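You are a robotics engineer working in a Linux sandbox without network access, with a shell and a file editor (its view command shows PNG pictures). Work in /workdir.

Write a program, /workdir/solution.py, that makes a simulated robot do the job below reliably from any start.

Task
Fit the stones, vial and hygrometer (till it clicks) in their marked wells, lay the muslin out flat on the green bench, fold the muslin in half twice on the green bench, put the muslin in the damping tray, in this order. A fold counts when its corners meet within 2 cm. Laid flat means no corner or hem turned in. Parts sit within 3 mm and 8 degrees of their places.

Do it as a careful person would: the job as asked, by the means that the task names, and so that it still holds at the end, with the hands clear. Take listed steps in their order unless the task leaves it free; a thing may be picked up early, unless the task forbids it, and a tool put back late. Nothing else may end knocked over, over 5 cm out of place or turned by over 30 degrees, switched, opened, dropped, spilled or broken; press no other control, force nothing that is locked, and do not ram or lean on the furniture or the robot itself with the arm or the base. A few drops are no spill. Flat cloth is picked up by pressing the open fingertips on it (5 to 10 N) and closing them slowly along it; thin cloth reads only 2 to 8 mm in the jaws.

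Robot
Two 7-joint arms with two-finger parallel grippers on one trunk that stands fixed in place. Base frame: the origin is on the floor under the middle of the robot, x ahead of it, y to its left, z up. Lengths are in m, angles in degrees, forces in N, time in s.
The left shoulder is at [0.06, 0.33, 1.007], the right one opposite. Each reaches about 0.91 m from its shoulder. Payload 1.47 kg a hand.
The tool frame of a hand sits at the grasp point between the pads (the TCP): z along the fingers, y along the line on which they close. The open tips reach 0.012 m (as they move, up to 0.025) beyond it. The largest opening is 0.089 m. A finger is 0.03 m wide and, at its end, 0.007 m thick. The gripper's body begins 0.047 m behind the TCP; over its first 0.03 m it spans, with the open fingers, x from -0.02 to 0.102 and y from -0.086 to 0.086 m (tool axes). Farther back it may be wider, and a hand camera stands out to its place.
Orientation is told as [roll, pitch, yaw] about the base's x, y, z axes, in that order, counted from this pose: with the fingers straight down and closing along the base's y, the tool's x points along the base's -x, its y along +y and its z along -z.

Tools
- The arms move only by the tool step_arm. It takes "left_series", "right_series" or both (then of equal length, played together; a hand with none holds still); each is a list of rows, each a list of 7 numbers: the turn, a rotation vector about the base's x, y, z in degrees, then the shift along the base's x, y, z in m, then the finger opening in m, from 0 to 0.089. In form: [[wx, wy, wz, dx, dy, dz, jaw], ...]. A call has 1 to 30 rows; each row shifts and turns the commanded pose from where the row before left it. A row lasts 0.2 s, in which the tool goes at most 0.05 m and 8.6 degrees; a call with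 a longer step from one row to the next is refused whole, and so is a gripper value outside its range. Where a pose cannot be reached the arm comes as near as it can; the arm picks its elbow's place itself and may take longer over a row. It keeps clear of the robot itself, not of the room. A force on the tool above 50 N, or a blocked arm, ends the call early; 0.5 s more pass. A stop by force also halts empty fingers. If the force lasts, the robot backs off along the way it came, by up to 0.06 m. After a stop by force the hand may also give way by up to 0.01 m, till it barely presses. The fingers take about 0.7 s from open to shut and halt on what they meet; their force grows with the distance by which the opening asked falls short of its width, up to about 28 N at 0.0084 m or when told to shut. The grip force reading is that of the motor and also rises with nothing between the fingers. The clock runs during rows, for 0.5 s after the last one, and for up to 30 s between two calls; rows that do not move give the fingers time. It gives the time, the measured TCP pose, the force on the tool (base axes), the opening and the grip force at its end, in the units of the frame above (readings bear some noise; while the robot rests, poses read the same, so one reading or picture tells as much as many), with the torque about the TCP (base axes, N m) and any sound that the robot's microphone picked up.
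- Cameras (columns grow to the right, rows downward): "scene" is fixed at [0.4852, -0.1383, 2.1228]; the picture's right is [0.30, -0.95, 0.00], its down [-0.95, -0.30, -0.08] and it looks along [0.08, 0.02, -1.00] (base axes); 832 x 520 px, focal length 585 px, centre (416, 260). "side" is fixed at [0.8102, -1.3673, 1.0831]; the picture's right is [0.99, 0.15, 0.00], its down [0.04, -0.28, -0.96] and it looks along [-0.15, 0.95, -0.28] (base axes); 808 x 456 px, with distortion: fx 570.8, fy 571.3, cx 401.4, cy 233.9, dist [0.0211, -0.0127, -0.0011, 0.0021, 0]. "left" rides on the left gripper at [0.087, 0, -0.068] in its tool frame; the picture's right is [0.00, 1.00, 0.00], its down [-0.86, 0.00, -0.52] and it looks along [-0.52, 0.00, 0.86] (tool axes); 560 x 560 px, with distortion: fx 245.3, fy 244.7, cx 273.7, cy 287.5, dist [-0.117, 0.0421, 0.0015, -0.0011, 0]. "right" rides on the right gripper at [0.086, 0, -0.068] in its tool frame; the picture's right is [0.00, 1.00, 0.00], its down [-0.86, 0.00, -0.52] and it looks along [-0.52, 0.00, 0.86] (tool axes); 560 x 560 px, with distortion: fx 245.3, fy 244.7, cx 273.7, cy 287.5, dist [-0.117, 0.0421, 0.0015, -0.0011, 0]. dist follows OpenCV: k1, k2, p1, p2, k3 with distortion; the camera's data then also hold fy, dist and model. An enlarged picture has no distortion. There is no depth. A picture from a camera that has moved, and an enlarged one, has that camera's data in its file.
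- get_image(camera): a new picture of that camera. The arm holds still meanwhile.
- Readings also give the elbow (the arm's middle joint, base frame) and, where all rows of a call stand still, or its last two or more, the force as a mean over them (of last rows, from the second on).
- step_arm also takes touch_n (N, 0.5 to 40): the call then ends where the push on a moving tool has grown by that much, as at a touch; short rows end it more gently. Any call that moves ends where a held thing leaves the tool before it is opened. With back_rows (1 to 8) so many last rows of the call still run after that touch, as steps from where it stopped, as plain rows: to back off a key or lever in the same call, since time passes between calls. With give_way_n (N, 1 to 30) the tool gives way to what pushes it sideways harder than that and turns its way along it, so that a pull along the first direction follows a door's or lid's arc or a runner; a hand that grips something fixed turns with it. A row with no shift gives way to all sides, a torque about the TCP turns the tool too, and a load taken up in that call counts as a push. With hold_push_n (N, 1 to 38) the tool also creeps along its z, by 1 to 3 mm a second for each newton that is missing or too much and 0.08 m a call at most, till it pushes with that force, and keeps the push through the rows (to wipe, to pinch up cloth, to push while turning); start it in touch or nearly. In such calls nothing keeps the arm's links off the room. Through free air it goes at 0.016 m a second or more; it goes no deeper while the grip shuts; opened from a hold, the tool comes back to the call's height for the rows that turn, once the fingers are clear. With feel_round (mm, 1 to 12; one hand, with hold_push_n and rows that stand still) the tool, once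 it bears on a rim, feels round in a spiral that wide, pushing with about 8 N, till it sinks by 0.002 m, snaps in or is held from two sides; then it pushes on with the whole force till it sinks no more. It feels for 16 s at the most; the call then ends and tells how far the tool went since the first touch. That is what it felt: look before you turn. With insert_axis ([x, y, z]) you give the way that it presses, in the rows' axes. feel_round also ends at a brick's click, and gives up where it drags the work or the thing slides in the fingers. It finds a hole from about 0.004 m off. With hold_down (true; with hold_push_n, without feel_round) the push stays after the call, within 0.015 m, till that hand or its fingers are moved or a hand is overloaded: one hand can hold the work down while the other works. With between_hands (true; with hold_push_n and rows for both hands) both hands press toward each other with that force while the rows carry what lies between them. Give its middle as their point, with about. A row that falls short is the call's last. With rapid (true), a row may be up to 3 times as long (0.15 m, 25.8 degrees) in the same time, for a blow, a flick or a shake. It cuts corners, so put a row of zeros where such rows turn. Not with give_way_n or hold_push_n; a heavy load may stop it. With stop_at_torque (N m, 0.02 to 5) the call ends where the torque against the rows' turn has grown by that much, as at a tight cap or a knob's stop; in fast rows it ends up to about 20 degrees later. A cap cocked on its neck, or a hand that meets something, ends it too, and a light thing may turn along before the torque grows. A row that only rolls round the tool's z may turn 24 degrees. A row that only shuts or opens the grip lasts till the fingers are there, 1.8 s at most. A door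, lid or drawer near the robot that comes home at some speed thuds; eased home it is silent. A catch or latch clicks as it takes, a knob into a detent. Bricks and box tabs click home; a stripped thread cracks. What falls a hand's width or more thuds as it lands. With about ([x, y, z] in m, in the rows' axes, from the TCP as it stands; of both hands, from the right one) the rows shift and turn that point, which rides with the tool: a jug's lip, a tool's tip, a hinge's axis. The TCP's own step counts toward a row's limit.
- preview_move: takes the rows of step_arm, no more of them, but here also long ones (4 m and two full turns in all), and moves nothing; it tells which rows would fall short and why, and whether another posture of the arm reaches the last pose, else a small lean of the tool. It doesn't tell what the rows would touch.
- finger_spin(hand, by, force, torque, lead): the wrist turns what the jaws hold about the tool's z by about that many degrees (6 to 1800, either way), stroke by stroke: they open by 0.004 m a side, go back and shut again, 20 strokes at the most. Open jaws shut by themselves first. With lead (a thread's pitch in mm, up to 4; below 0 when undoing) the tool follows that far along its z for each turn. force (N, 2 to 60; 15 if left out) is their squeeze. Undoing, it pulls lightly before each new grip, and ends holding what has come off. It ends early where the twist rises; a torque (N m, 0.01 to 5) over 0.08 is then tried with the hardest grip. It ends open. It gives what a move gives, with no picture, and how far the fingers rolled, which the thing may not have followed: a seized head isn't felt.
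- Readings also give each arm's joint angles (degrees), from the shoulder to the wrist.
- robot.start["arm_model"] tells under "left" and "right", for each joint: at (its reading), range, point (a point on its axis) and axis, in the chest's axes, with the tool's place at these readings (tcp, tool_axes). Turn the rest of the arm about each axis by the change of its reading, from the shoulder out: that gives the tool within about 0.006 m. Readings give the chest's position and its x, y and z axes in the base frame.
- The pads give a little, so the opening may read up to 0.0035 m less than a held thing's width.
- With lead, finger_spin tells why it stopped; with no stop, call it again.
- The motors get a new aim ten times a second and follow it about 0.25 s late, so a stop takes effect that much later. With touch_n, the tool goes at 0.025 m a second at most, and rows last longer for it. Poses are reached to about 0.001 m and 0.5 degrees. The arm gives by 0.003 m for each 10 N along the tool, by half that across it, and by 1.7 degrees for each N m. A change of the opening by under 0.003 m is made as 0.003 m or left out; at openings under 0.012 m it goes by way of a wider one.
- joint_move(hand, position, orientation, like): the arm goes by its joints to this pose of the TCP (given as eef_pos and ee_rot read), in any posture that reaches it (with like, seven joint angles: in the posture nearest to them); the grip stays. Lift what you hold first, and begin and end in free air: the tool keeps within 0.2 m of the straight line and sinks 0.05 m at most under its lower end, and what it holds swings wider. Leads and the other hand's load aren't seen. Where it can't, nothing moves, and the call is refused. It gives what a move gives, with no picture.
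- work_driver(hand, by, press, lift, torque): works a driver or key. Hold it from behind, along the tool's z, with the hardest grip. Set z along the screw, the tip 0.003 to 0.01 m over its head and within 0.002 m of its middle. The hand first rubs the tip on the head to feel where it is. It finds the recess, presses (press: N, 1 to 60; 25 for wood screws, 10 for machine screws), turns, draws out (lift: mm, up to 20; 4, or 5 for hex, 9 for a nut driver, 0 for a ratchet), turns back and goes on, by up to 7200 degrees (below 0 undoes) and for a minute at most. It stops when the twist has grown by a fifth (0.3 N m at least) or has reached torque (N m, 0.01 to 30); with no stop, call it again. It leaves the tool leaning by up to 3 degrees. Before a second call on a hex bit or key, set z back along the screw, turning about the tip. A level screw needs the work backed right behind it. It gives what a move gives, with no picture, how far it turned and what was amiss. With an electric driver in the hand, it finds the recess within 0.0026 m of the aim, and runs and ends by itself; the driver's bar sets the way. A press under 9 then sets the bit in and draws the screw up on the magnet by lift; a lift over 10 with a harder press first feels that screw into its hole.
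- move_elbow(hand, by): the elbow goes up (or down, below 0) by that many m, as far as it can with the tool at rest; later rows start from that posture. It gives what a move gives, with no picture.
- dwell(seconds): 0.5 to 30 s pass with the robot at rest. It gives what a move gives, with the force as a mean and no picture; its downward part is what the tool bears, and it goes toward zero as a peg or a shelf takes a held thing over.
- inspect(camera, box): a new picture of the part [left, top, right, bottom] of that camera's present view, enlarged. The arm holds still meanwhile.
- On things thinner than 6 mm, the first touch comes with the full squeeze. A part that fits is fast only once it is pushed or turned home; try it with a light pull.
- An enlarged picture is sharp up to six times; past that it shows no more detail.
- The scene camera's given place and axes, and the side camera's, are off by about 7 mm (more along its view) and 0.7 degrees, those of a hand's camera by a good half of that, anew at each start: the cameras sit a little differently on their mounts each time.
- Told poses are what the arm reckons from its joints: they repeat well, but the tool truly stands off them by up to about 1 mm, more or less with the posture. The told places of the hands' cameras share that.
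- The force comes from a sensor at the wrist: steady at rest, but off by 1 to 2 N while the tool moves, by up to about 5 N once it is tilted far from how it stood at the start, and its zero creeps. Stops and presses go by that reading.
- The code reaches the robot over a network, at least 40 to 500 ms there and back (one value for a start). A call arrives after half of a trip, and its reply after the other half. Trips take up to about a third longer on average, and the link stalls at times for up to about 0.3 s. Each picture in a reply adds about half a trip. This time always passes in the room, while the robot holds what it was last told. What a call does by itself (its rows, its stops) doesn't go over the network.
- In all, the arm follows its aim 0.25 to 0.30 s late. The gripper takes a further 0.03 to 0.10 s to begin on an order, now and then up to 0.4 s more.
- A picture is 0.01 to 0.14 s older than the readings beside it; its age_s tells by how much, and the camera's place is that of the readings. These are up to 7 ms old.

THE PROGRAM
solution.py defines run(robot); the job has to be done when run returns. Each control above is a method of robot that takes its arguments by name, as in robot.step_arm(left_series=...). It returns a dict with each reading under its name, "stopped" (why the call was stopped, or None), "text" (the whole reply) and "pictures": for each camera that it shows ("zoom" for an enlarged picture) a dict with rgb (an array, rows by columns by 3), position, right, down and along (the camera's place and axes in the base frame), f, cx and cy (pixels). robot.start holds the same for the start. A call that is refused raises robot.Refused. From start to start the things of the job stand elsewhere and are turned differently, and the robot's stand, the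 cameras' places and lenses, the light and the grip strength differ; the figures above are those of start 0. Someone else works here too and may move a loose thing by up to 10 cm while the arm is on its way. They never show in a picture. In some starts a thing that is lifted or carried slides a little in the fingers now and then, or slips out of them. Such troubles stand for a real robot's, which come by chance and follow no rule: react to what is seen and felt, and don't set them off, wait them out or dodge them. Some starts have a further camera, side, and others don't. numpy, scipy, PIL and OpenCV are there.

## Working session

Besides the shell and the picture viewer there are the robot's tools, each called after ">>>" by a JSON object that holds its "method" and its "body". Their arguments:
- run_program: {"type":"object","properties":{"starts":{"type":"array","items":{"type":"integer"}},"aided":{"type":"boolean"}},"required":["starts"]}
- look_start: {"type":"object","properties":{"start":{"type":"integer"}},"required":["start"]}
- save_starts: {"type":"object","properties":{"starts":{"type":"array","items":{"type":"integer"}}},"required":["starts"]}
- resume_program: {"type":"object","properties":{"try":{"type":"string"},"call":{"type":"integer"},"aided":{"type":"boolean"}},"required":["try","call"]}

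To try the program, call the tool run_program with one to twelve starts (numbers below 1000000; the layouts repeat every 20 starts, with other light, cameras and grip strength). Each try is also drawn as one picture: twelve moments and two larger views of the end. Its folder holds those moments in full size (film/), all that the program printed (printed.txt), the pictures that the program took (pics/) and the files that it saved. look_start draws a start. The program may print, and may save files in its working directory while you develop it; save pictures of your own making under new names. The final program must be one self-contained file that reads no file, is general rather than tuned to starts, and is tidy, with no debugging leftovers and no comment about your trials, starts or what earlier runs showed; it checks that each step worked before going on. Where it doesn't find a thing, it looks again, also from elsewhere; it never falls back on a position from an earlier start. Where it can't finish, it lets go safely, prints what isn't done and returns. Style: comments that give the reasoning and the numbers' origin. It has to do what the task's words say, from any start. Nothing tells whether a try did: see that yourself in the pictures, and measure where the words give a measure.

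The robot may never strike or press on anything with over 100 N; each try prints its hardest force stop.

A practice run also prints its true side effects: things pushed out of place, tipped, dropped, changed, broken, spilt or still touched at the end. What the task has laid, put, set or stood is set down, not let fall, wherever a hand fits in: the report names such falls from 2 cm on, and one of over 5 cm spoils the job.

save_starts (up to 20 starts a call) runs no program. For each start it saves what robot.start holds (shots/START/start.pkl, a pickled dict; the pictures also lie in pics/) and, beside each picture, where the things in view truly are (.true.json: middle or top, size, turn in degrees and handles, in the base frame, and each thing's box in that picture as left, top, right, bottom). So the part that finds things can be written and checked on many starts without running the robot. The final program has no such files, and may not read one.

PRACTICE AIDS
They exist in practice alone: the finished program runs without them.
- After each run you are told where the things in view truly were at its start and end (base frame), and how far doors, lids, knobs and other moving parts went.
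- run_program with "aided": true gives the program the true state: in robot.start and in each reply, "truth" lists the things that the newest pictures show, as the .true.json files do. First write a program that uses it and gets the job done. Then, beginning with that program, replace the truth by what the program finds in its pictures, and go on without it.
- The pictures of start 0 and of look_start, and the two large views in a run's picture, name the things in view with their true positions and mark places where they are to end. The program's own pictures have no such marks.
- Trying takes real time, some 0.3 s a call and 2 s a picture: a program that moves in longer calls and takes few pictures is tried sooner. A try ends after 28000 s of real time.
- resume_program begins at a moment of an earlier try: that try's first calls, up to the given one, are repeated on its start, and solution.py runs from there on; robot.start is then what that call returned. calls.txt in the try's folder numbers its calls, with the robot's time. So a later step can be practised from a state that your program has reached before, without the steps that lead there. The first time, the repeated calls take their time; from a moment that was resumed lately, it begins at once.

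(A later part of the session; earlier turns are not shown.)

```bash
cd /workdir && cat src/j_fold.py
```

```text
# ---------------------------------------------------------------- folding the muslin

class Folder:
    """The muslin is pinched at both ends of its middle line and lifted, so that the halves hang side
    by side with their corners together, and is then laid down doubled. No corner is touched."""

    def __init__(self, handler):
        self.handler, self.arms, self.place = handler, handler.arms, handler.place

    def drape(self, turn, end, ahead, way, over):
        """Lifts the held cloth to the height `over`, turns it and takes it along `ahead` to `end`.
        The way's stations are (distance from the end, height, backward lean of the fingers)."""
        held = {p.hand: self.arms.cmd[p.hand].but(lean=p.lean) for p in self.handler.holding}
        middle, start = np.mean([pose.xy for pose in held.values()], 0), end - way[0][0] * ahead

        def station(xy, z, angle=turn, lean=0):
            rotation = toward(np.array([angle, angle + 90]))
            return {hand: Pose([*(xy + (pose.xy - middle) @ rotation), z], pose.yaw + angle, pose.lean @ rotation - lean * ahead)
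                    for hand, pose in held.items()}

        parts = np.linspace(0, 1, 2 + int(abs(turn) / 15))
        aloft = [station(middle + part * (start - middle), over, part * turn) for part in parts]
        return (self.handler.carry(aloft + [station(start, way[0][1])], step=0.03, turn=6, rest=4)
                and self.handler.carry([station(end - back * ahead, z, lean=lean) for back, z, lean in way[1:]], step=0.025))

    def lay_doubled(self, hanging):
        """Lays the hanging halves down toward the robot. Their hems meet the bench on a slope of 1 in 6,
        so that they trail and no corner buckles under. At the end the fingers lean back by 25 degrees,
        for the fold to fall onto its side. Returns the folded sheet as seen then, or None."""
        handler, cmd, touch = self.handler, self.arms.cmd, BENCH_Z + hanging
        end, ahead = np.array([handler.near + 0.09, handler.middle]), np.array([-1.0, 0])
        way = [(0.33, touch + 0.01, 0), (0.15, touch - 0.02, 0), (0.035, BENCH_Z + 0.05, 25), (0, BENCH_Z + 0.034, 25)]
        if not self.drape(wrap(90 - heading(cmd['left'].xy - cmd['right'].xy)), end, ahead, way, touch + 0.045):
            return None
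        for pinch in handler.holding:
            # The finger that lies on the fold is the one to move.
            pinch.draw, pinch.way = True, pinch.way * np.sign(pinch.way_now(cmd[pinch.hand]) @ ahead)
        handler.let_go()
        handler.expected = end - hanging / 2 * ahead
        return handler.look()

    def take_sheet(self, sheet):
        """Pinches the middles of the side hems. Returns the length that will hang, or None."""
        near, right, far, left = middles_of(sheet)
        line = unit(left - right)
        pinches = [Pinch(hand, xy, left_of(line), 0.045, draw=False)
                   for hand, xy in zip(HANDS, (left - 0.018 * line, right + 0.018 * line))]
        if self.handler.arrange(pinches) and self.handler.pinch(pinches, sheet):
            return length(far - near) / 2

    def take_strip(self, strip):
        """On two loose layers the fingers may slide the top one alone. So the right hand first lifts
        the folded edge, which raises a ridge in both, and the left hand takes that ridge's open end.
        The hands lean apart, to make room for the right one's camera."""
        near, right, far, left = middles_of(strip)
        line = unit(far - near)
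        first = Pinch('right', near + 0.022 * line, left_of(line), 0.045, draw=False, lean=20 * line)
        second = Pinch('left', far - 0.028 * line, left_of(line), 0.06, draw=False, lean=-15 * line)
        planned = first.middle.copy()
        if not (self.handler.arrange([first]) and self.handler.arrange([second])):
            return None
        first.yaw = second.yaw = 180 + heading(line)
        if self.handler.pinch([first], strip, half=0.12):
            pose = self.arms.cmd['right']
            self.handler.carry([{'right': pose.but(xy=pose.xy - 0.035 * line)}], step=0.01)
            second.middle += first.middle - planned - 0.035 * line
            if self.handler.pinch([second], None, press=False):
                return length(left - right) / 2

    def halved(self, sheet, size):
        """Whether the sheet is the rectangle of this size. Layers that miss each other by 14 mm
        make it 7 mm wider; a layer that is turned under or rumpled makes it smaller or uneven."""
        excess = sheet.size.T - np.sort(size)
        print('   excess', (excess * 1e3).round().tolist())  #DEV
        return excess.max() < 0.03 and excess.min() > -0.03 and sheet.dent < 0.02

    def fold(self, sheet, take):
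        """Returns the folded sheet, or None. A missed pinch is tried again while the sheet keeps its shape."""
        for _ in range(3):
            hanging = take(sheet)
            if hanging:
                return self.lay_doubled(hanging)
            before, sheet = sheet, self.handler.look()
            if abs(sheet.size - before.size).max() > 0.01:
                return None
        return None

    def fold_twice(self, sheet):
        """Returns the muslin folded in four, or None if a fold didn't come out true."""
        near, right, far, left = middles_of(sheet)
        depth, width = SIDES if length(left - right) > length(far - near) else SIDES[::-1]
        note('fold1')  #DEV
        strip = self.fold(sheet, self.take_sheet)
        if strip is None or not self.halved(strip, [depth / 2, width]):
            return None
        note('fold2')  #DEV
        packet = self.fold(strip, self.take_strip)
        return packet if packet is not None and self.halved(packet, SIDES / 2) else None

    def way_to_bay(self, nose, tail):
        """Stations (place, height of the fingertips) for the packet's nose, in along the bay's diagonal
        that comes from the far left. Its side corners reach 0.12 m out and have to miss the vial."""
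        tray = self.place.tray
        bay, vial = tray.xy(BAY_MIDDLE), tray.well(3)
        ahead = max(SQUARE @ tray.frame / 2 ** 0.5, key=lambda diagonal: diagonal @ toward(-120))
        beside = cross(ahead, vial - bay)
        aside = -np.sign(beside) * left_of(ahead) * max(0.145 - abs(beside), 0) * ((vial - bay) @ ahead < 0)
        # The pinch lies 45 mm behind the nose, and the packet is to end in the bay's middle.
        end = length(tail - nose) / 2 - 0.04
        # The run-up is cut short where the nose would otherwise be drawn back over the packet.
        first = next((along for along in np.arange(-0.37, -0.22, 0.01)
                      if unit(bay + along * ahead + aside - nose) @ unit(tail - nose) < 0.2), -0.22)
        return [(bay + along * ahead + part * aside, height) for along, part, height in
                ((first, 1, 0.06), (-0.1, 1, 0.06), (0.03, 0, 0.04), (end, -0.2, 0.022))]

    def stow(self, packet):
        """Takes the packet by its nose, the corner where the folds meet, and tows it over the bench and
        the rim into the bay. If it hung free, its layers would fan out."""
        handler, arms = self.handler, self.arms
        self.place.see_tray()
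        for _ in range(3):
            nose, _, tail, _ = np.roll(packet.frame, -np.argmin(packet.frame.sum(1)), 0)
            back = unit(tail - nose)
            # The outer finger lands on the bench, 3 mm lower than the inner one, and so gathers all layers.
            pinch = Pinch('right', nose + 0.02 * back, back, 0.05, lean=4 * back)
            if not handler.arrange([pinch]):
                return False
            pinch.yaw = heading(back) + 90
            if handler.pinch([pinch], packet, 0.0022):
                break
            packet = handler.look()
        else:
            return False
        pose, stations = arms.cmd['right'], []
        xy, height, rear = pose.xy, 0.06, pose.xy + 0.12 * back
        for goal, level in self.way_to_bay(nose, tail):
            for part in np.linspace(0, 1, 2 + int(length(goal - xy) / 0.03))[1:]:
                # The packet follows like a trailer 0.12 m long, and the hand turns with it.
                here = xy + part * (goal - xy)
                rear = here + 0.12 * unit(rear - here)
                z = BENCH_Z + tip_length(0) + height + part * (level - height)
                stations.append({'right': Pose([*here, z], pose.yaw + wrap(heading(rear - here) - heading(back)))})
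            xy, height = goal, level
        if not handler.carry([{'right': pose.but(z=stations[0]['right'].z)}] + stations, step=0.016):
            return False
        pinch.floor = BAY_Z
        handler.let_go(smooth=True)
        note('tray')  #DEV
        self.place.see_tray()
        handler.expected = self.place.tray.xy(BAY_MIDDLE)
        packet = handler.look()
        bay = self.place.tray.xy(BAY_MIDDLE + BAY_HALF * SQUARE)
        print('   inside', round(min(depth_in(bay, p) for p in packet.outline), 3))  #DEV
        return min(depth_in(bay, p) for p in packet.outline) > -0.004 and self.halved(packet, SIDES / 2)
```

```bash
cd /workdir && cat src/i_flatten.py
```

```text
# ---------------------------------------------------------------- laying the muslin out

FLAT = 0.008            # the smallest tip that can be tucked in leaves a gap of 10 mm
ROUNDS = 70
ROUNDS = 28  #DEV


def hem_pinch(hand, sheet, corner, way, inward, deeper=0.0):
    """Along the hem that runs from the corner that way, the fingers' edge flush with it and the outer
    pad 8 mm from the other hem. This pleat can be spread flat again, and tucks no hem under."""
    way = unit(way)
    inward = left_of(way) * np.sign(cross(way, inward))
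    along, across = (sheet.outline - corner) @ way, (sheet.outline - corner) @ inward
    hem = np.median(np.r_[0, across[(abs(along - 0.033) < 0.02) & (abs(across) < 0.04)]]) + deeper
    side = np.median(np.r_[0, along[(abs(across - hem - 0.016) < 0.008) & (abs(along) < 0.06)]])
    return Pinch(hand, corner + (side + 0.029) * way + (hem + 0.013) * inward, way, 0.042)


def hem_pinches(sheet, left, right, deeper=0.0):
    return [hem_pinch('left', sheet, left, right - left, sheet.centre - left, deeper),
            hem_pinch('right', sheet, right, left - right, sheet.centre - right, deeper)]


def tip_pinch(hand, sheet, tip, partner):
    """A clean corner is taken by the hem that leads toward the partner. Any other tip is taken well
    behind its end, which is then free to fall open and gets no crease."""
    if tip.score > (0.6 if DEEP else 0.45):
        return hem_pinch(hand, sheet, tip.p, *sorted(tip.hems, key=lambda hem: hem @ (tip.p - partner)))
    if not DEEP: return Pinch(hand, tip.p + 0.043 * tip.inward, tip.inward, 0.05)  #DEV
    return Pinch(hand, tip.p + 0.07 * tip.inward, tip.inward, 0.05, draw=False)


class Flattener:
    """Hung from two points and dragged onto the bench, the muslin shows its true corners at the
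    trailing end. Once two neighbouring corners are held, it comes down flat."""

    def __init__(self, handler):
        self.handler, self.arms, self.random = handler, handler.arms, np.random.default_rng(0)
        self.remember(np.zeros(2), [])

    def remember(self, ahead, ends, turned_over=False):
        """The way of the last drag, and the tips that were held: their places and how they were trusted."""
        self.ahead, self.ends, self.turned_over, self.ironed = ahead, ends, turned_over, []

    def earlier(self, tip):
        return [trust for xy, trust in self.ends if length(xy - tip.p) < 0.09]

    def trust(self, sheet, tip):
        """How likely the tip is a true corner: by its shape, and because it was held as one or hung lowest."""
        lowest = self.ahead.any() and ((tip.p - sheet.outline) @ self.ahead).max() < 0.02 and tip.angle < 130
        return tip.score + (1 - tip.score) * max(0.5 * lowest, 0.6 * max(self.earlier(tip), default=0))

    def drag_out(self, sheet):
        """One hand lifts the muslin clear by a tip and drags it out aslant, into reach of both hands."""
        handler, arms = self.handler, self.arms
        tips = sorted(sheet.corners, key=lambda c: -self.trust(sheet, c) - self.random.normal(0, 0.15))
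        options = [(tip_pinch(hand, sheet, tip, sheet.centre), tip.score) for hand in HANDS for tip in tips]
        options += [(Pinch(hand, sheet.outline.mean(0), way, 0.04), 0) for hand in HANDS for way in np.eye(2)]
        pinch, trust = next((option for option in options if handler.arrange([option[0]])), (None, 0))
        if pinch is None:
            raise Failed('the muslin is out of reach')
        if not handler.pinch([pinch], sheet):
            return
        hand, held = pinch.hand, arms.cmd[pinch.hand]
        side = 1 if hand == 'left' else -1
        first = np.array([handler.near + 0.09, handler.middle - side * 0.17])
        last = np.array([handler.near + 0.34, handler.middle + side * 0.19])
        yaw = np.clip(held.yaw, azimuth(hand, last) + 60, azimuth(hand, last) + 300)
        top, end = Pose([*first, 1.22], yaw), Pose([*last, LET_GO_Z + 0.003], yaw)
        # Out of the tray it goes straight up, so as not to sweep over the vial.
        lifted = held.but(z=1.15 if pinch.floor == BAY_Z else 0.88)
        self.remember(np.zeros(2), [])
        if handler.carry([{hand: lifted}, {hand: top}], rest=2) and handler.carry([{hand: end}], step=0.035):
            handler.let_go(smooth=pinch.draw and trust > 0.45)
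            handler.expected = (first + last) / 2
            self.remember(unit(last - first), [(last, trust)])
        note('one')  #DEV

    def lay(self, pinches, sheet, trusts, on_hem, turn_over=False):
        """Hangs the muslin from both hands, draws it taut and lays it down."""
        handler, arms = self.handler, self.arms
        if not handler.pinch(pinches, sheet):
            return
        held = {hand: arms.cmd[hand] for hand in HANDS}
        line = held['left'].xy - held['right'].xy
        upper_face_stays = 1 if cross(line, sheet.outline.mean(0) - held['right'].xy) > 0 else -1
        ahead = np.array([-upper_face_stays if turn_over else upper_face_stays, 0.0])
        turn = wrap(90 - heading(line))

        def station(xy, z, span, part=1.0):
            half = toward(heading(line) + part * turn) * span / 2
            return {hand: leaned(hand, Pose([*(xy + side * half), z], held[hand].yaw + part * turn), way=(1, 0))
                    for hand, side in zip(HANDS, (1, -1))}

        taken, here, slack = held['right'].xy + line / 2, np.array([0.5, handler.middle]), length(line) - 0.012
        self.remember(np.zeros(2), [])
        rising = [station(taken + part * (here - taken), 0.85 + 0.28 * part, slack, part) for part in (0.33, 0.67, 1)]
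        if not handler.carry([{hand: held[hand].but(z=0.85) for hand in HANDS}] + rising):
            return
        arms.go(station(here, 1.13, max(slack, min(0.42, handler.room - 0.04))), step=0.005, touch_n=2.5)
        span = length(arms.cmd['left'].xy - arms.cmd['right'].xy) - 0.006
        print('   span', round(span, 3), [arms.width(h) for h in HANDS])  #DEV
        # Held by a hem, the muslin hangs by its other side; the pleats take 0.1 m of the held one.
        touch = BENCH_Z - 0.004 + SIDES[int(span + 0.1 < SIDES.mean())] - 0.03 * turn_over
        # The lower hem meets the bench on a shallow slope, so that it trails and no corner buckles
        # under. The way is 0.43 m long, so that its end drags the whole cloth straight.
        start = np.array([0.30 if ahead[0] > 0 else max(handler.near, 0.33) + 0.43, handler.middle])
        way = [(0, touch + 0.012), (0.13, touch - 0.018), (0.37, 0.80), (0.42, 0.778), (0.43, LET_GO_Z + 0.012 * turn_over)]
        if (handler.carry([station(start, 1.13, span)], rest=2)
                and handler.carry([station(start + x * ahead, z, span) for x, z in way], step=0.03)):
            ends = [(arms.cmd[hand].xy + [0, side * 0.04], trust) for hand, side, trust in zip(HANDS, (1, -1), trusts)]
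            strokes = {hand: 0.01 * ahead + [0, side * 0.015] for hand, side in zip(HANDS, (1, -1))}
            handler.let_go(smooth=on_hem and not turn_over, then=strokes if on_hem and not turn_over else None)
            handler.expected = start + 0.25 * ahead
            self.remember(ahead, ends, turn_over)
        note('flip' if turn_over else 'quart' if on_hem and abs(turn) > 60 else 'hem' if on_hem else 'rough', '>' if ahead[0] > 0 else '<')  #DEV

    def lay_by_tips(self, sheet):
        """Lays the muslin by the two tips most likely to be neighbouring corners, if the hands reach any."""
        options = []
        for a, b in itertools.permutations(sheet.corners, 2):
            distance, way = length(b.p - a.p), unit(b.p - a.p)
            if distance < 0.2 or way[1] > 0.25:
                continue
            inward = left_of(way) * np.sign(cross(way, sheet.centre - a.p))
            on_hem = (sheet.open > 0.55 and 0.27 < distance < 0.37
                      and min(a.inward @ unit(inward + way), b.inward @ unit(inward - way)) > 0.88)
            trusts = [self.trust(sheet, a), self.trust(sheet, b)]
            # Tips more than 0.4 m apart are the ends of a diagonal, and would only give a triangle.
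            # The same two tips as before would give the same shape.
            score = (sum(trusts) + 2 * np.prod(trusts) * np.exp(-((distance - 0.33) / 0.04) ** 2) + 0.4 * on_hem
                     - (distance > 0.4) - bool(self.earlier(a) and self.earlier(b))
                     + min(distance, 0.3) - 0.2 * way[1] + self.random.normal(0, 0.05))
            pinches = (hem_pinches(sheet, a.p, b.p) if on_hem
                       else [tip_pinch('left', sheet, a, b.p), tip_pinch('right', sheet, b, a.p)])
            options.append((score, pinches, trusts, on_hem))
        for _, pinches, trusts, on_hem in sorted(options, key=lambda option: -option[0]):
            if self.handler.arrange(pinches):
                print('   trusts', np.round(trusts, 2))  #DEV
                self.lay(pinches, sheet, trusts, on_hem)
                return True
        return False

    def lay_by_hem(self, sheet, mends):
        """Lays the nearly flat muslin anew. What is turned in at the hem that hangs lowest falls half
        open, and comes down flat if it was on top. If it was underneath, the muslin has to be turned
        over; that leaves the held hem folded back, so the other one is held next."""
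        order = np.argsort(sheet.frame @ (self.ahead if self.ahead.any() else [1, 0]))
        trailing, leading, beside = order[:2], order[2:], np.argsort(sheet.frame[:, 1])[:2]
        near, right, far, left = middles_of(sheet)
        depth, width = length(far - near), length(left - right)
        short = depth + width < SIDES.sum() - 0.012
        plans = [(trailing, False), (leading, False)]
        if not self.turned_over:
            if sheet.gaps[trailing].max() > FLAT or short and sheet.gaps.max() <= FLAT and mends % 2:
                plans.insert(0, (leading, True))
            # A side hem hangs lowest only after a quarter turn.
            if short and width < min(depth + 0.015, 0.345) and mends - self.quartered > 2:
                plans.insert(0, (beside, False))
        for ends, turn_over in plans:
            corners = sorted(sheet.frame[ends], key=lambda p: -p[0] if ends is beside else -p[1])
            pinches = hem_pinches(sheet, *corners, deeper=0.03 * turn_over)
            if self.handler.arrange(pinches):
                self.quartered = mends if ends is beside else self.quartered
                self.lay(pinches, sheet, [1, 1], True, turn_over)
                return True
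            print('   NOHEM', ends is beside, turn_over)  #DEV
        return False

    def iron(self, sheet):
        """Wipes over a corner that is drawn in, as long as that helps. One fingertip holds the cloth
        down while the other skims outward over the edge; tilted, the hand presses on the first alone."""
        handler, arms = self.handler, self.arms
        for index in np.argsort(-sheet.gaps):
            corner, gap = sheet.frame[index], sheet.gaps[index]
            if gap <= FLAT or any(length(p - corner) < 0.1 and before < gap + 0.003 for p, before in self.ironed):
                continue
            self.ironed.append((corner, gap))
            hems = np.array([unit(sheet.frame[k] - corner) for k in (index - 1, index - 3)])
            tip = sheet.outline[np.argmin(length(sheet.outline - corner))]
            inward = unit(np.maximum(hems @ (tip - corner), 0.001) @ hems)
            anchor = corner + 0.012 * hems.sum(0) + 0.058 * inward
            for hand in HANDS if anchor[1] > handler.middle - 0.05 else HANDS[::-1]:
                pinch = Pinch(hand, anchor, inward, 0.0, lean=-1.0 * inward)
                if handler.arrange([pinch]):
                    if handler.land([pinch], sheet, half=0.08):
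                        pose = arms.cmd[hand]
                        path = [pose.but(jaw=jaw, xy=pose.xy - jaw / 2 * inward) for jaw in np.linspace(0.012, 0.08, 10)]
                        arms.play({hand: [pose] * 2 + path}, hold_push_n=8)
                        arms.go({hand: handler.risen(hand, 0.82)}, step=0.02)
                    note('iron', '%s%s' % ('nf'[int(corner[0] > sheet.centre[0])], 'rl'[int(corner[1] > sheet.centre[1])]))  #DEV
                    return True
        return False

    def run(self, rounds):
        """Works till the muslin lies flat, and returns it as seen then."""
        best, stalls, mends, self.quartered = 0.0, 0, 0, -2
        self.remember(np.zeros(2), [])
        for _ in rounds:
            sheet = self.handler.look()
            if sheet.flat_within(FLAT):
                return sheet
            if sheet.open > 0.92 and sheet.flat_within(0.036) and sheet.dent < 0.016 and self.iron(sheet):
                continue
            if sheet.open > 0.8 and self.lay_by_hem(sheet, mends):
                best, stalls, mends = 0.0, 0, mends + 1
                continue
            stalls = 0 if sheet.open > best + 0.04 else stalls + 1
            best = max(best, sheet.open)
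            if stalls >= 3 or not self.lay_by_tips(sheet):
                # Where laying gains nothing, one hand shakes the folds up anew.
                self.drag_out(sheet)
                best, stalls = 0.0, 0
        raise Failed('the muslin would not lie flat')
```

```bash
cd /workdir && cat src/h_cloth.py src/g_sheet.py src/k_run.py
```

```text
# ---------------------------------------------------------------- handling the muslin

PARKED = {'left': Pose([0.40, 0.50, 1.0], 180, jaw=OPEN), 'right': Pose([0.40, -0.50, 1.0], 180, jaw=OPEN)}
LET_GO_Z = 0.762                # the shut fingertips are then 7 mm over the bench


class Pinch:
    """Both fingertips land on the cloth, `jaw` apart about `middle`, and raise a pleat as they
    close. With `draw`, the finger that `way` points to stands still and the other comes to it."""

    def __init__(self, hand, middle, way, jaw, draw=True, lean=(0, 0)):
        self.hand, self.middle, self.way, self.jaw = hand, np.array(middle, float), unit(way), jaw
        self.draw, self.lean, self.floor, self.yaw = draw, lean, BENCH_Z, None

    @property
    def pleat(self):
        return self.middle + self.draw * self.jaw / 2 * self.way

    def pose(self, above):
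        """The fingertips so far above the cloth. The hand leans only about the line on which it
        closes, so that both tips come down together."""
        shoulder, across = SHOULDER[self.hand][:2], left_of(self.way)
        farthest = max(self.middle, self.pleat, key=lambda xy: length(xy - shoulder))
        across = across if across @ (farthest - shoulder) > 0 else -across
        pose = leaned(self.hand, Pose([*farthest, 0.76 + above], self.yaw or 0, self.lean, self.jaw), across, most=30)
        z = pose.axes[:, 2]
        tips = at_height(self.middle, self.floor + 0.002 + above + 0.015 * length(z[:2]))
        return pose.but(p=tips - tip_length(self.jaw) * z)

    def way_now(self, pose):
        return toward(heading(self.way) + pose.yaw - self.yaw)


def apart(a, b):
    """Distance between two convex outlines (or lines) that don't cross."""
    return min(-depth_in(one, p) for one, two in ((a, b), (b, a)) for p in two)


def footprint(xy, yaw):
    """What a gripper and its camera cover, seen from above."""
    return xy + np.array([[0.04, -0.09], [0.04, 0.09], [-0.125, 0.09], [-0.125, -0.09]]) @ toward(np.array([yaw, yaw + 90]))


class Handler:
    """Sees, pinches, carries and lets go of the muslin. It is worked on between the tray and the
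    bench's left edge, about the line y = middle."""

    def __init__(self, place):
        self.place, self.arms, self.eyes = place, place.arms, place.eyes
        # Nearer than 0.30 m the arms would meet the trunk.
        self.near = max(place.bench[:, 0].min() + 0.04, 0.30)
        # The vial stands as high as the gripper's body comes down, which reaches 0.125 m out.
        self.vial = place.tray.well(3)
        low, high = max(place.tray.outline(0.04)[:, 1].max(), self.vial[1] + 0.115), place.bench[:, 1].max() - 0.02
        self.middle, self.room = min((low + high) / 2, max(0.1, low + 0.21)), high - low
        self.expected, self.doubted, self.misses, self.holding = None, None, 0, []
        print('band', round(low, 3), round(high, 3), 'middle', round(self.middle, 3), 'near', round(self.near, 3))  #DEV

    def risen(self, hand, z):
        now = self.arms.cmd[hand]
        return leaned(hand, now.but(z=max(now.z, z)))

    def travel(self, goals):
        """The hands rise and go to their goals. A hand without one makes room, unless it holds the cloth."""
        free = [hand for hand in HANDS if all(pinch.hand != hand for pinch in self.holding)]
        goals = {hand: goals.get(hand, [PARKED[hand]]) for hand in free}
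        for _ in range(2):
            if not self.arms.go({hand: [self.risen(hand, 0.86)] + goals[hand] for hand in free}, step=0.048):
                return True
            self.arms.go({hand: self.risen(hand, 1.0) for hand in free})
            for hand in free:
                self.arms.unwind(hand)
        return False

    def look_at(self, hand, xy):
        """Takes the camera 0.5 m above xy, but no farther out than the arm can hold it upright."""
        out = xy - SHOULDER[hand][:2]
        camera = at_height(SHOULDER[hand][:2] + unit(out) * np.clip(length(out), 0.42, 0.56), BENCH_Z + 0.5)
        self.travel({hand: [self.eyes.pose_to_see(hand, camera, at_height(xy, BENCH_Z))]})
        for each in HANDS:
            self.arms.unwind(each)

    def blob(self, view, plan):
        found = plan.outlines(cloth_mask(self.place, plan, view)[0])
        return found[0] if found and area(found[0]) > 0.004 else None

    def search(self):
        """Looks for the muslin in wide views, over one part of the bench after another."""
        plan = Map(self.place.bench.mean(0), 0.75, 0.003)
        for hand, x, y in (('left', 0.55, 0.25), ('right', 0.55, -0.05), ('left', 0.75, 0.1), ('right', 0.7, -0.4)):
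            self.look_at(hand, np.array([x, y]))
            outline = self.blob(self.eyes.look(hand), plan)
            if outline is not None:
                return outline.mean(0)
        raise Failed('the muslin was not found on the bench')

    def look(self):
        """The muslin, seen whole. The right camera is the better measured one."""
        for _ in range(5):
            xy = self.search() if self.expected is None else self.expected
            hand = 'left' if xy[1] > self.middle + 0.1 else 'right'
            self.look_at(hand, xy)
            # This part of the picture is free of the fingers.
            view = self.eyes.look(hand, [100, 10, 450, 360])
            outline = self.blob(view, Map(xy, 0.4, 0.001))
            self.expected = None if outline is None else (outline.min(0) + outline.max(0)) / 2
            if outline is not None and view.holds(view.pixel(at_height(outline, CLOTH_Z)), 6).all():
                sheet = Sheet(outline)
                report(self, view, sheet)  #DEV
                return sheet
            print('   look again')  #DEV
        raise Failed('the muslin could not be seen whole')

    def shift_seen(self, hand, sheet, xy, half):
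        """How far the sheet lies off where it was seen, by a close look round xy; None if it has moved."""
        near, wide = Map(xy, half, 0.001), Map(xy, half + 0.02, 0.001)
        mask, shown = cloth_mask(self.place, near, self.eyes.zoom(hand, at_height(xy, CLOTH_Z), 1.2 * half))
        seen, known = (np.where(m, 1, -1).astype(np.float32) for m in (mask, wide.region(sheet.outline)))
        agree = cv2.matchTemplate(known, seen * shown, cv2.TM_CCORR) / max(shown.sum(), 1)
        shifts = 0.02 - 0.001 * np.indices(agree.shape)[::-1].reshape(2, -1).T
        # Along a straight hem any shift fits; the smallest is taken.
        best = np.argmax(agree.ravel() - 2 * length(shifts))
        print('   shift', hand, (shifts[best] * 1e3).round(), agree.ravel()[best].round(2))  #DEV
        return shifts[best] if agree.ravel()[best] > 0.75 and length(shifts[best]) < 0.017 else None

    def arrange(self, pinches):
        """Chooses the yaws. Returns whether the hands reach and keep clear of the tray and each other."""
        for pinch in pinches:
            pinch.floor = self.place.tray.floor_at(pinch.middle)
            room = depth_in(self.place.tray.outline(), pinch.middle)
            if (spare_reach(pinch.hand, pinch.pose(0.06)) < 0.018 or length(pinch.middle - self.vial) < 0.11
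                    or abs(room) < 0.035 or pinch.floor == STRIP_Z or pinch.middle[0] < 0.25):
                return False
        if len(pinches) == 1:
            pinch, = pinches
            pinch.yaw = self.arms.wrist_yaw(pinch.hand, pinch.middle, heading(pinch.way) + 90,
                                            near=azimuth(pinch.hand, pinch.middle) + 180)
            return True
        left, right = pinches
        turn = wrap(90 - heading(left.pleat - right.pleat))
        if abs(turn) > 105 or apart(*(np.array([SHOULDER[p.hand][:2], p.pleat]) for p in pinches)) < 0.12:
            return False
        options = []
        for pinch, side in zip(pinches, (1, -1)):
            # The wrist has to hold the yaw here, and all along the way on which the cloth is laid.
            later = [azimuth(pinch.hand, [x, self.middle + side * y]) - turn for x in (0.3, 0.75) for y in (0.08, 0.2)]
            stops = [azimuth(pinch.hand, pinch.middle), *later]
            yaws = heading(pinch.way) + 90 + 180 * np.arange(-2, 4)
            options.append(yaws[(yaws > max(stops) + 10) & (yaws < min(stops) + 350)])

        def room(yaws):
            return min(apart(footprint(left.pleat, yaws[0]), footprint(right.pleat, yaws[1])), 0.1)

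        yaws = max(itertools.product(*options), key=lambda y: room(y) - 1e-5 * sum(abs(np.array(y) - 180)), default=None)
        if yaws is None or room(yaws) < 0.025:
            return False
        left.yaw, right.yaw = yaws
        return True

    def land(self, pinches, sheet, half=0.06):
        """Sets the fingertips on the cloth. Returns False if it isn't where it was seen."""
        arms = self.arms
        if not self.travel({p.hand: [p.pose(0.14).but(jaw=OPEN), p.pose(0.06).but(jaw=OPEN)] for p in pinches}):
            return False
        for pinch in pinches if sheet else []:
            shift = self.shift_seen(pinch.hand, sheet, pinch.middle, half)
            if shift is not None:
                pinch.middle += shift
            elif self.doubted is None or length(self.doubted - sheet.centre) > 0.01:
                # A tall heap looks different from near by. If it is seen here again, it has not moved.
                self.doubted = sheet.centre
                return False
        arms.go({p.hand: [p.pose(0.04), p.pose(0.012)] for p in pinches}, step=0.02)
        return all(arms.touch_down(p.hand, p.pose(-0.01).z) for p in pinches)

    def pinch(self, pinches, sheet, least=0.0013, half=0.06, press=True):
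        """Pinches and lifts by 3 cm. Returns whether all hold; if not, all that is held is let go.
        A ridge that already stands is taken without pressing, which could slide its layers apart."""
        arms, more = self.arms, self.misses % 3
        for pinch in pinches:
            # After a miss the fingers take in more cloth, farther from its edge.
            pinch.jaw += 0.01 * more
            pinch.middle += 0.009 * more * pinch.draw * pinch.way
        if not self.land(pinches, sheet, half):
            self.let_go(smooth=True)
            return False
        paths = {}
        for pinch in pinches:
            pose, drawn = arms.cmd[pinch.hand], pinch.pleat - pinch.middle
            pose = pose if press else pose.but(z=pose.z + 0.005)
            jaws = [pinch.jaw] * 3 + [*np.linspace(pinch.jaw, 0.014, 7)[1:], 0, 0]
            paths[pinch.hand] = [pose.but(jaw=jaw, xy=pose.xy + (1 - jaw / pinch.jaw) * drawn) for jaw in jaws]
        arms.play(paths, **({'hold_push_n': 8 + more} if press else {}))
        arms.go({p.hand: arms.cmd[p.hand].but(z=arms.cmd[p.hand].z + 0.03) for p in pinches})
        print('   widths', [arms.width(p.hand) for p in pinches], [p.middle.round(3).tolist() for p in pinches], [round(p.yaw) for p in pinches])  #DEV
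        held = all(arms.width(p.hand) > least for p in pinches)
        self.misses, self.holding = 0 if held else self.misses + 1, self.holding + pinches
        if not held:
            self.let_go(smooth=True)
        return held

    def carry(self, stations, **options):
        """Moves through the stations (a pose for each hand). If the cloth slips from a hand or an
        arm is stopped, what is still held is set down in the middle. Returns whether all went well."""
        arms, pinches = self.arms, self.holding
        stopped = arms.go({p.hand: [leaned(p.hand, each[p.hand]) for each in stations] for p in pinches}, **options)
        if not stopped and all(arms.width(p.hand) > 0.0005 for p in pinches):
            return True
        print('   LOST', stopped, [arms.width(p.hand) for p in pinches])  #DEV
        middle = np.mean([arms.cmd[p.hand].xy for p in pinches], 0)
        over = {p.hand: arms.cmd[p.hand].but(xy=arms.cmd[p.hand].xy - middle + [0.5, self.middle], lean=(0, 0),
                                             z=max(arms.cmd[p.hand].z, 1.0)) for p in pinches}
        arms.go({hand: [arms.cmd[hand].but(z=pose.z), leaned(hand, pose), leaned(hand, pose.but(z=0.78))]
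                 for hand, pose in over.items()}, step=0.03)
        self.let_go()
        self.expected = None
        return False

    def let_go(self, smooth=False, then=None):
        """Opens as the pinch closed, backward. To smooth, the fingertips press meanwhile and so
        spread the pleat, whose crease would stay otherwise; `then` is a last stroke for each hand."""
        arms, paths, pinches, self.holding = self.arms, {}, self.holding, []
        if not pinches:
            return
        for pinch in pinches:
            if smooth:
                arms.touch_down(pinch.hand, pinch.floor + 0.015, force=2.5)
            pose = arms.cmd[pinch.hand]
            back = -pinch.way_now(pose) * pinch.draw / 2
            path = [pose] * (2 if smooth else 0) + [pose.but(jaw=jaw, xy=pose.xy + jaw * back)
                                          for jaw in np.linspace(0.014, pinch.jaw + 0.004, 6)]
            if then:
                path += [path[-1].but(xy=path[-1].xy + part * then[pinch.hand]) for part in np.linspace(0.2, 1, 5)]
            paths[pinch.hand] = path
        arms.play(paths, **({'hold_push_n': 4} if smooth else {}))
        arms.go({p.hand: self.risen(p.hand, 0.82) for p in pinches}, step=0.02)


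# ---------------------------------------------------------------- seeing the muslin

SIDES = np.array([0.331, 0.353])        # the muslin's two sides
CLOTH_Z = BENCH_Z + 0.002


def evenly(outline, step=0.001):
    """The outline, smoothed, running anticlockwise, with a point each millimetre."""
    line = ndimage.gaussian_filter1d(outline, 1.2, axis=0, mode='wrap')
    if np.sum(cross(line, np.roll(line, -1, 0))) < 0:
        line = line[::-1]
    line = np.vstack([line, line[:1]])
    way = np.r_[0, np.cumsum(length(np.diff(line, axis=0)))]
    return np.stack([np.interp(np.arange(0, way[-1], step), way, values) for values in line.T], -1)


def cloth_mask(place, plan, view):
    """Where the view shows the muslin, and where it could. The muslin looks 0.25 warmer than the
    bench. So do the floor and the parts, which are left out, and the tray, which is 0.14 less yellow."""
    tray = place.tray
    z = CLOTH_Z + 0.01 * (tray.floor_at(plan.places.mean((0, 1))) == BAY_Z)
    warm, yellow, shown = plan.tints(view, z, 1.2, shade=1.3)
    shown &= ndimage.binary_erosion(plan.region(place.bench), iterations=int(0.006 / plan.cell))
    shown &= ~plan.region(tray.xy([0, WELL_V] + [0.135, 0.052] * SQUARE))
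    mask = (shown & (warm > 0.12) & ((yellow > 0) | ~plan.region(tray.outline(0.03)))).astype(np.uint8)
    return cv2.morphologyEx(mask, cv2.MORPH_OPEN, np.ones((3, 3), np.uint8)) > 0, shown


class Corner:
    """A tip of the muslin's outline. `hems` point from it along the outline, backward and forward.
    The score is 1 for a sharp right angle between long straight hems, and less for a fold's end."""

    def __init__(self, outline, index):
        self.index, self.p, count = index, outline[index], len(outline)
        self.hems, middles, straight = [], [], []
        for way in (-1, 1):
            near = outline[(index + way * np.arange(4, 32)) % count]
            middles.append(near.mean(0))
            hem = np.linalg.svd(near - middles[-1])[2][0]
            self.hems.append(hem * np.sign(hem @ (middles[-1] - self.p)))
            runs = (outline[(index + way * np.arange(3, k)) % count] for k in range(20, 90, 10))
            straight.append(sum(abs(cross(r - r[0], unit(r[-1] - r[0]))).max() < 0.0015 + 4e-5 * len(r) for r in runs))
        back, forth = self.hems
        self.angle = np.degrees(np.arccos(np.clip(back @ forth, -1, 1)))
        apex = middles[0] + back * cross(middles[1] - middles[0], forth) / (cross(back, forth) + 1e-9)
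        self.blunt = length(outline[(index + np.arange(-8, 9)) % count] - apex).min()
        self.score = (np.exp(-((self.angle - 90) / 18) ** 2 - (max(self.blunt - 0.002, 0) / 0.003) ** 2)
                      * (0.45 + 0.55 * min(straight) / 7))
        self.inward = unit(outline[(index + np.arange(-45, 46)) % count].mean(0) - self.p)


def corners_of(outline):
    """The places where the outline turns left by more than 22 degrees within 14 mm."""
    before, after = outline - np.roll(outline, 14, 0), np.roll(outline, -14, 0) - outline
    turn = np.degrees(np.arctan2(cross(before, after), np.sum(before * after, 1)))
    peaks = (turn == ndimage.maximum_filter1d(turn, 41, mode='wrap')) & (turn > 22)
    return [Corner(outline, index) for index in np.flatnonzero(peaks)]


def frame_of(outline):
    """The four points, anticlockwise, where the straight lines through the outline's sides meet."""
    box = cv2.boxPoints(cv2.minAreaRect(outline.astype(np.float32))).astype(float)
    box = box if cross(box[1] - box[0], box[2] - box[1]) > 0 else box[::-1]
    lines = []
    for start, end, opposite in zip(box, np.roll(box, -1, 0), np.roll(box, 1, 0)):
        way = unit(end - start)
        along, inward = (outline - start) @ way, (outline - start) @ left_of(way)
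        side = (abs(along / length(end - start) - 0.5) < 0.36) & (inward < length(opposite - start) / 2)
        if side.sum() < 10:
            return box
        slope, offset = np.polyfit(along[side], inward[side], 1)
        lines.append((start + offset * left_of(way), way + slope * left_of(way)))
    return np.array([p + u * cross(q - p, v) / cross(u, v) for (p, u), (q, v) in zip(lines[-1:] + lines, lines)])


class Sheet:
    """The muslin as seen from above. `open` is the share of its area that shows. Of its frame,
    `gaps` tell how far the cloth stays short of each corner, `dent` how far a side strays from
    its line, and `size` the lengths of the two short and the two long sides."""

    def __init__(self, outline):
        self.outline = evenly(outline)
        self.open = area(self.outline) / SIDES.prod()
        self.corners, self.frame = corners_of(self.outline), frame_of(self.outline)
        self.centre = (self.outline.min(0) + self.outline.max(0)) / 2
        self.gaps = np.array([max(-depth_in(self.outline, p), 0) for p in self.frame])
        self.dent = max((abs(depth_in(self.frame, p)) for p in self.outline[::3]
                         if length(self.frame - p).min() > 0.04), default=1.0)
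        sides = length(np.roll(self.frame, -1, 0) - self.frame)
        self.size = np.array(sorted((sides[0::2], sides[1::2]), key=sum))

    def flat_within(self, gap):
        """Whether no corner is drawn in by more than the gap, and no hem by about as much."""
        return self.gaps.max() <= gap and self.dent <= gap and (self.size.T >= SIDES - 0.003 - gap).all()


def middles_of(sheet):
    """The middles of the sheet's near, right, far and left side."""
    middles = (sheet.frame + np.roll(sheet.frame, -1, 0)) / 2
    return np.roll(middles, -np.argmin(middles[:, 0]), 0)


# ---------------------------------------------------------------- the job

STEPS = ('fit the stones, the vial and the hygrometer', 'lay the muslin out flat', 'fold it twice', 'put it in the tray')


def withdraw(arms):
    """Sets down whatever a hand still holds, and takes both hands up, clear of the work."""
    for hand in HANDS:
        if arms.width(hand) > arms.cmd[hand].jaw + 0.001:
            arms.touch_down(hand, BENCH_Z + tip_length(0), step=0.01)
            arms.go({hand: arms.cmd[hand].but(jaw=min(arms.width(hand) + 0.02, OPEN))}, rest=2)
    arms.go({hand: leaned(hand, pose.but(z=max(pose.z, 0.95))) for hand, pose in arms.cmd.items()})


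def run(robot):
    place, done = Workplace(robot), 0
    try:
        place.survey()
        place.calibrate()
        global DEEP; DEEP = layout(place) % 2; print('layout', layout(place), 'deep', DEEP)  #DEV
        Fitter(place).run()
        place.see_tray()
        handler = Handler(place)
        flattener, folder, rounds = Flattener(handler), Folder(handler), iter(range(ROUNDS))
        # A fold that has not come out true, or has not stayed so, is made anew from the flat muslin.
        while done < len(STEPS):
            done = 1
            sheet = flattener.run(rounds)
            packet = folder.fold_twice(sheet)
            done = 2 if packet is None else 4 if folder.stow(packet) else 3
    except (Failed, robot.Refused) as reason:
        print(f'Stopped: {reason}. Not done: {"; ".join(STEPS[done:])}.')
    except Exception: import traceback; print(traceback.format_exc())  #DEV
    withdraw(place.arms)
```

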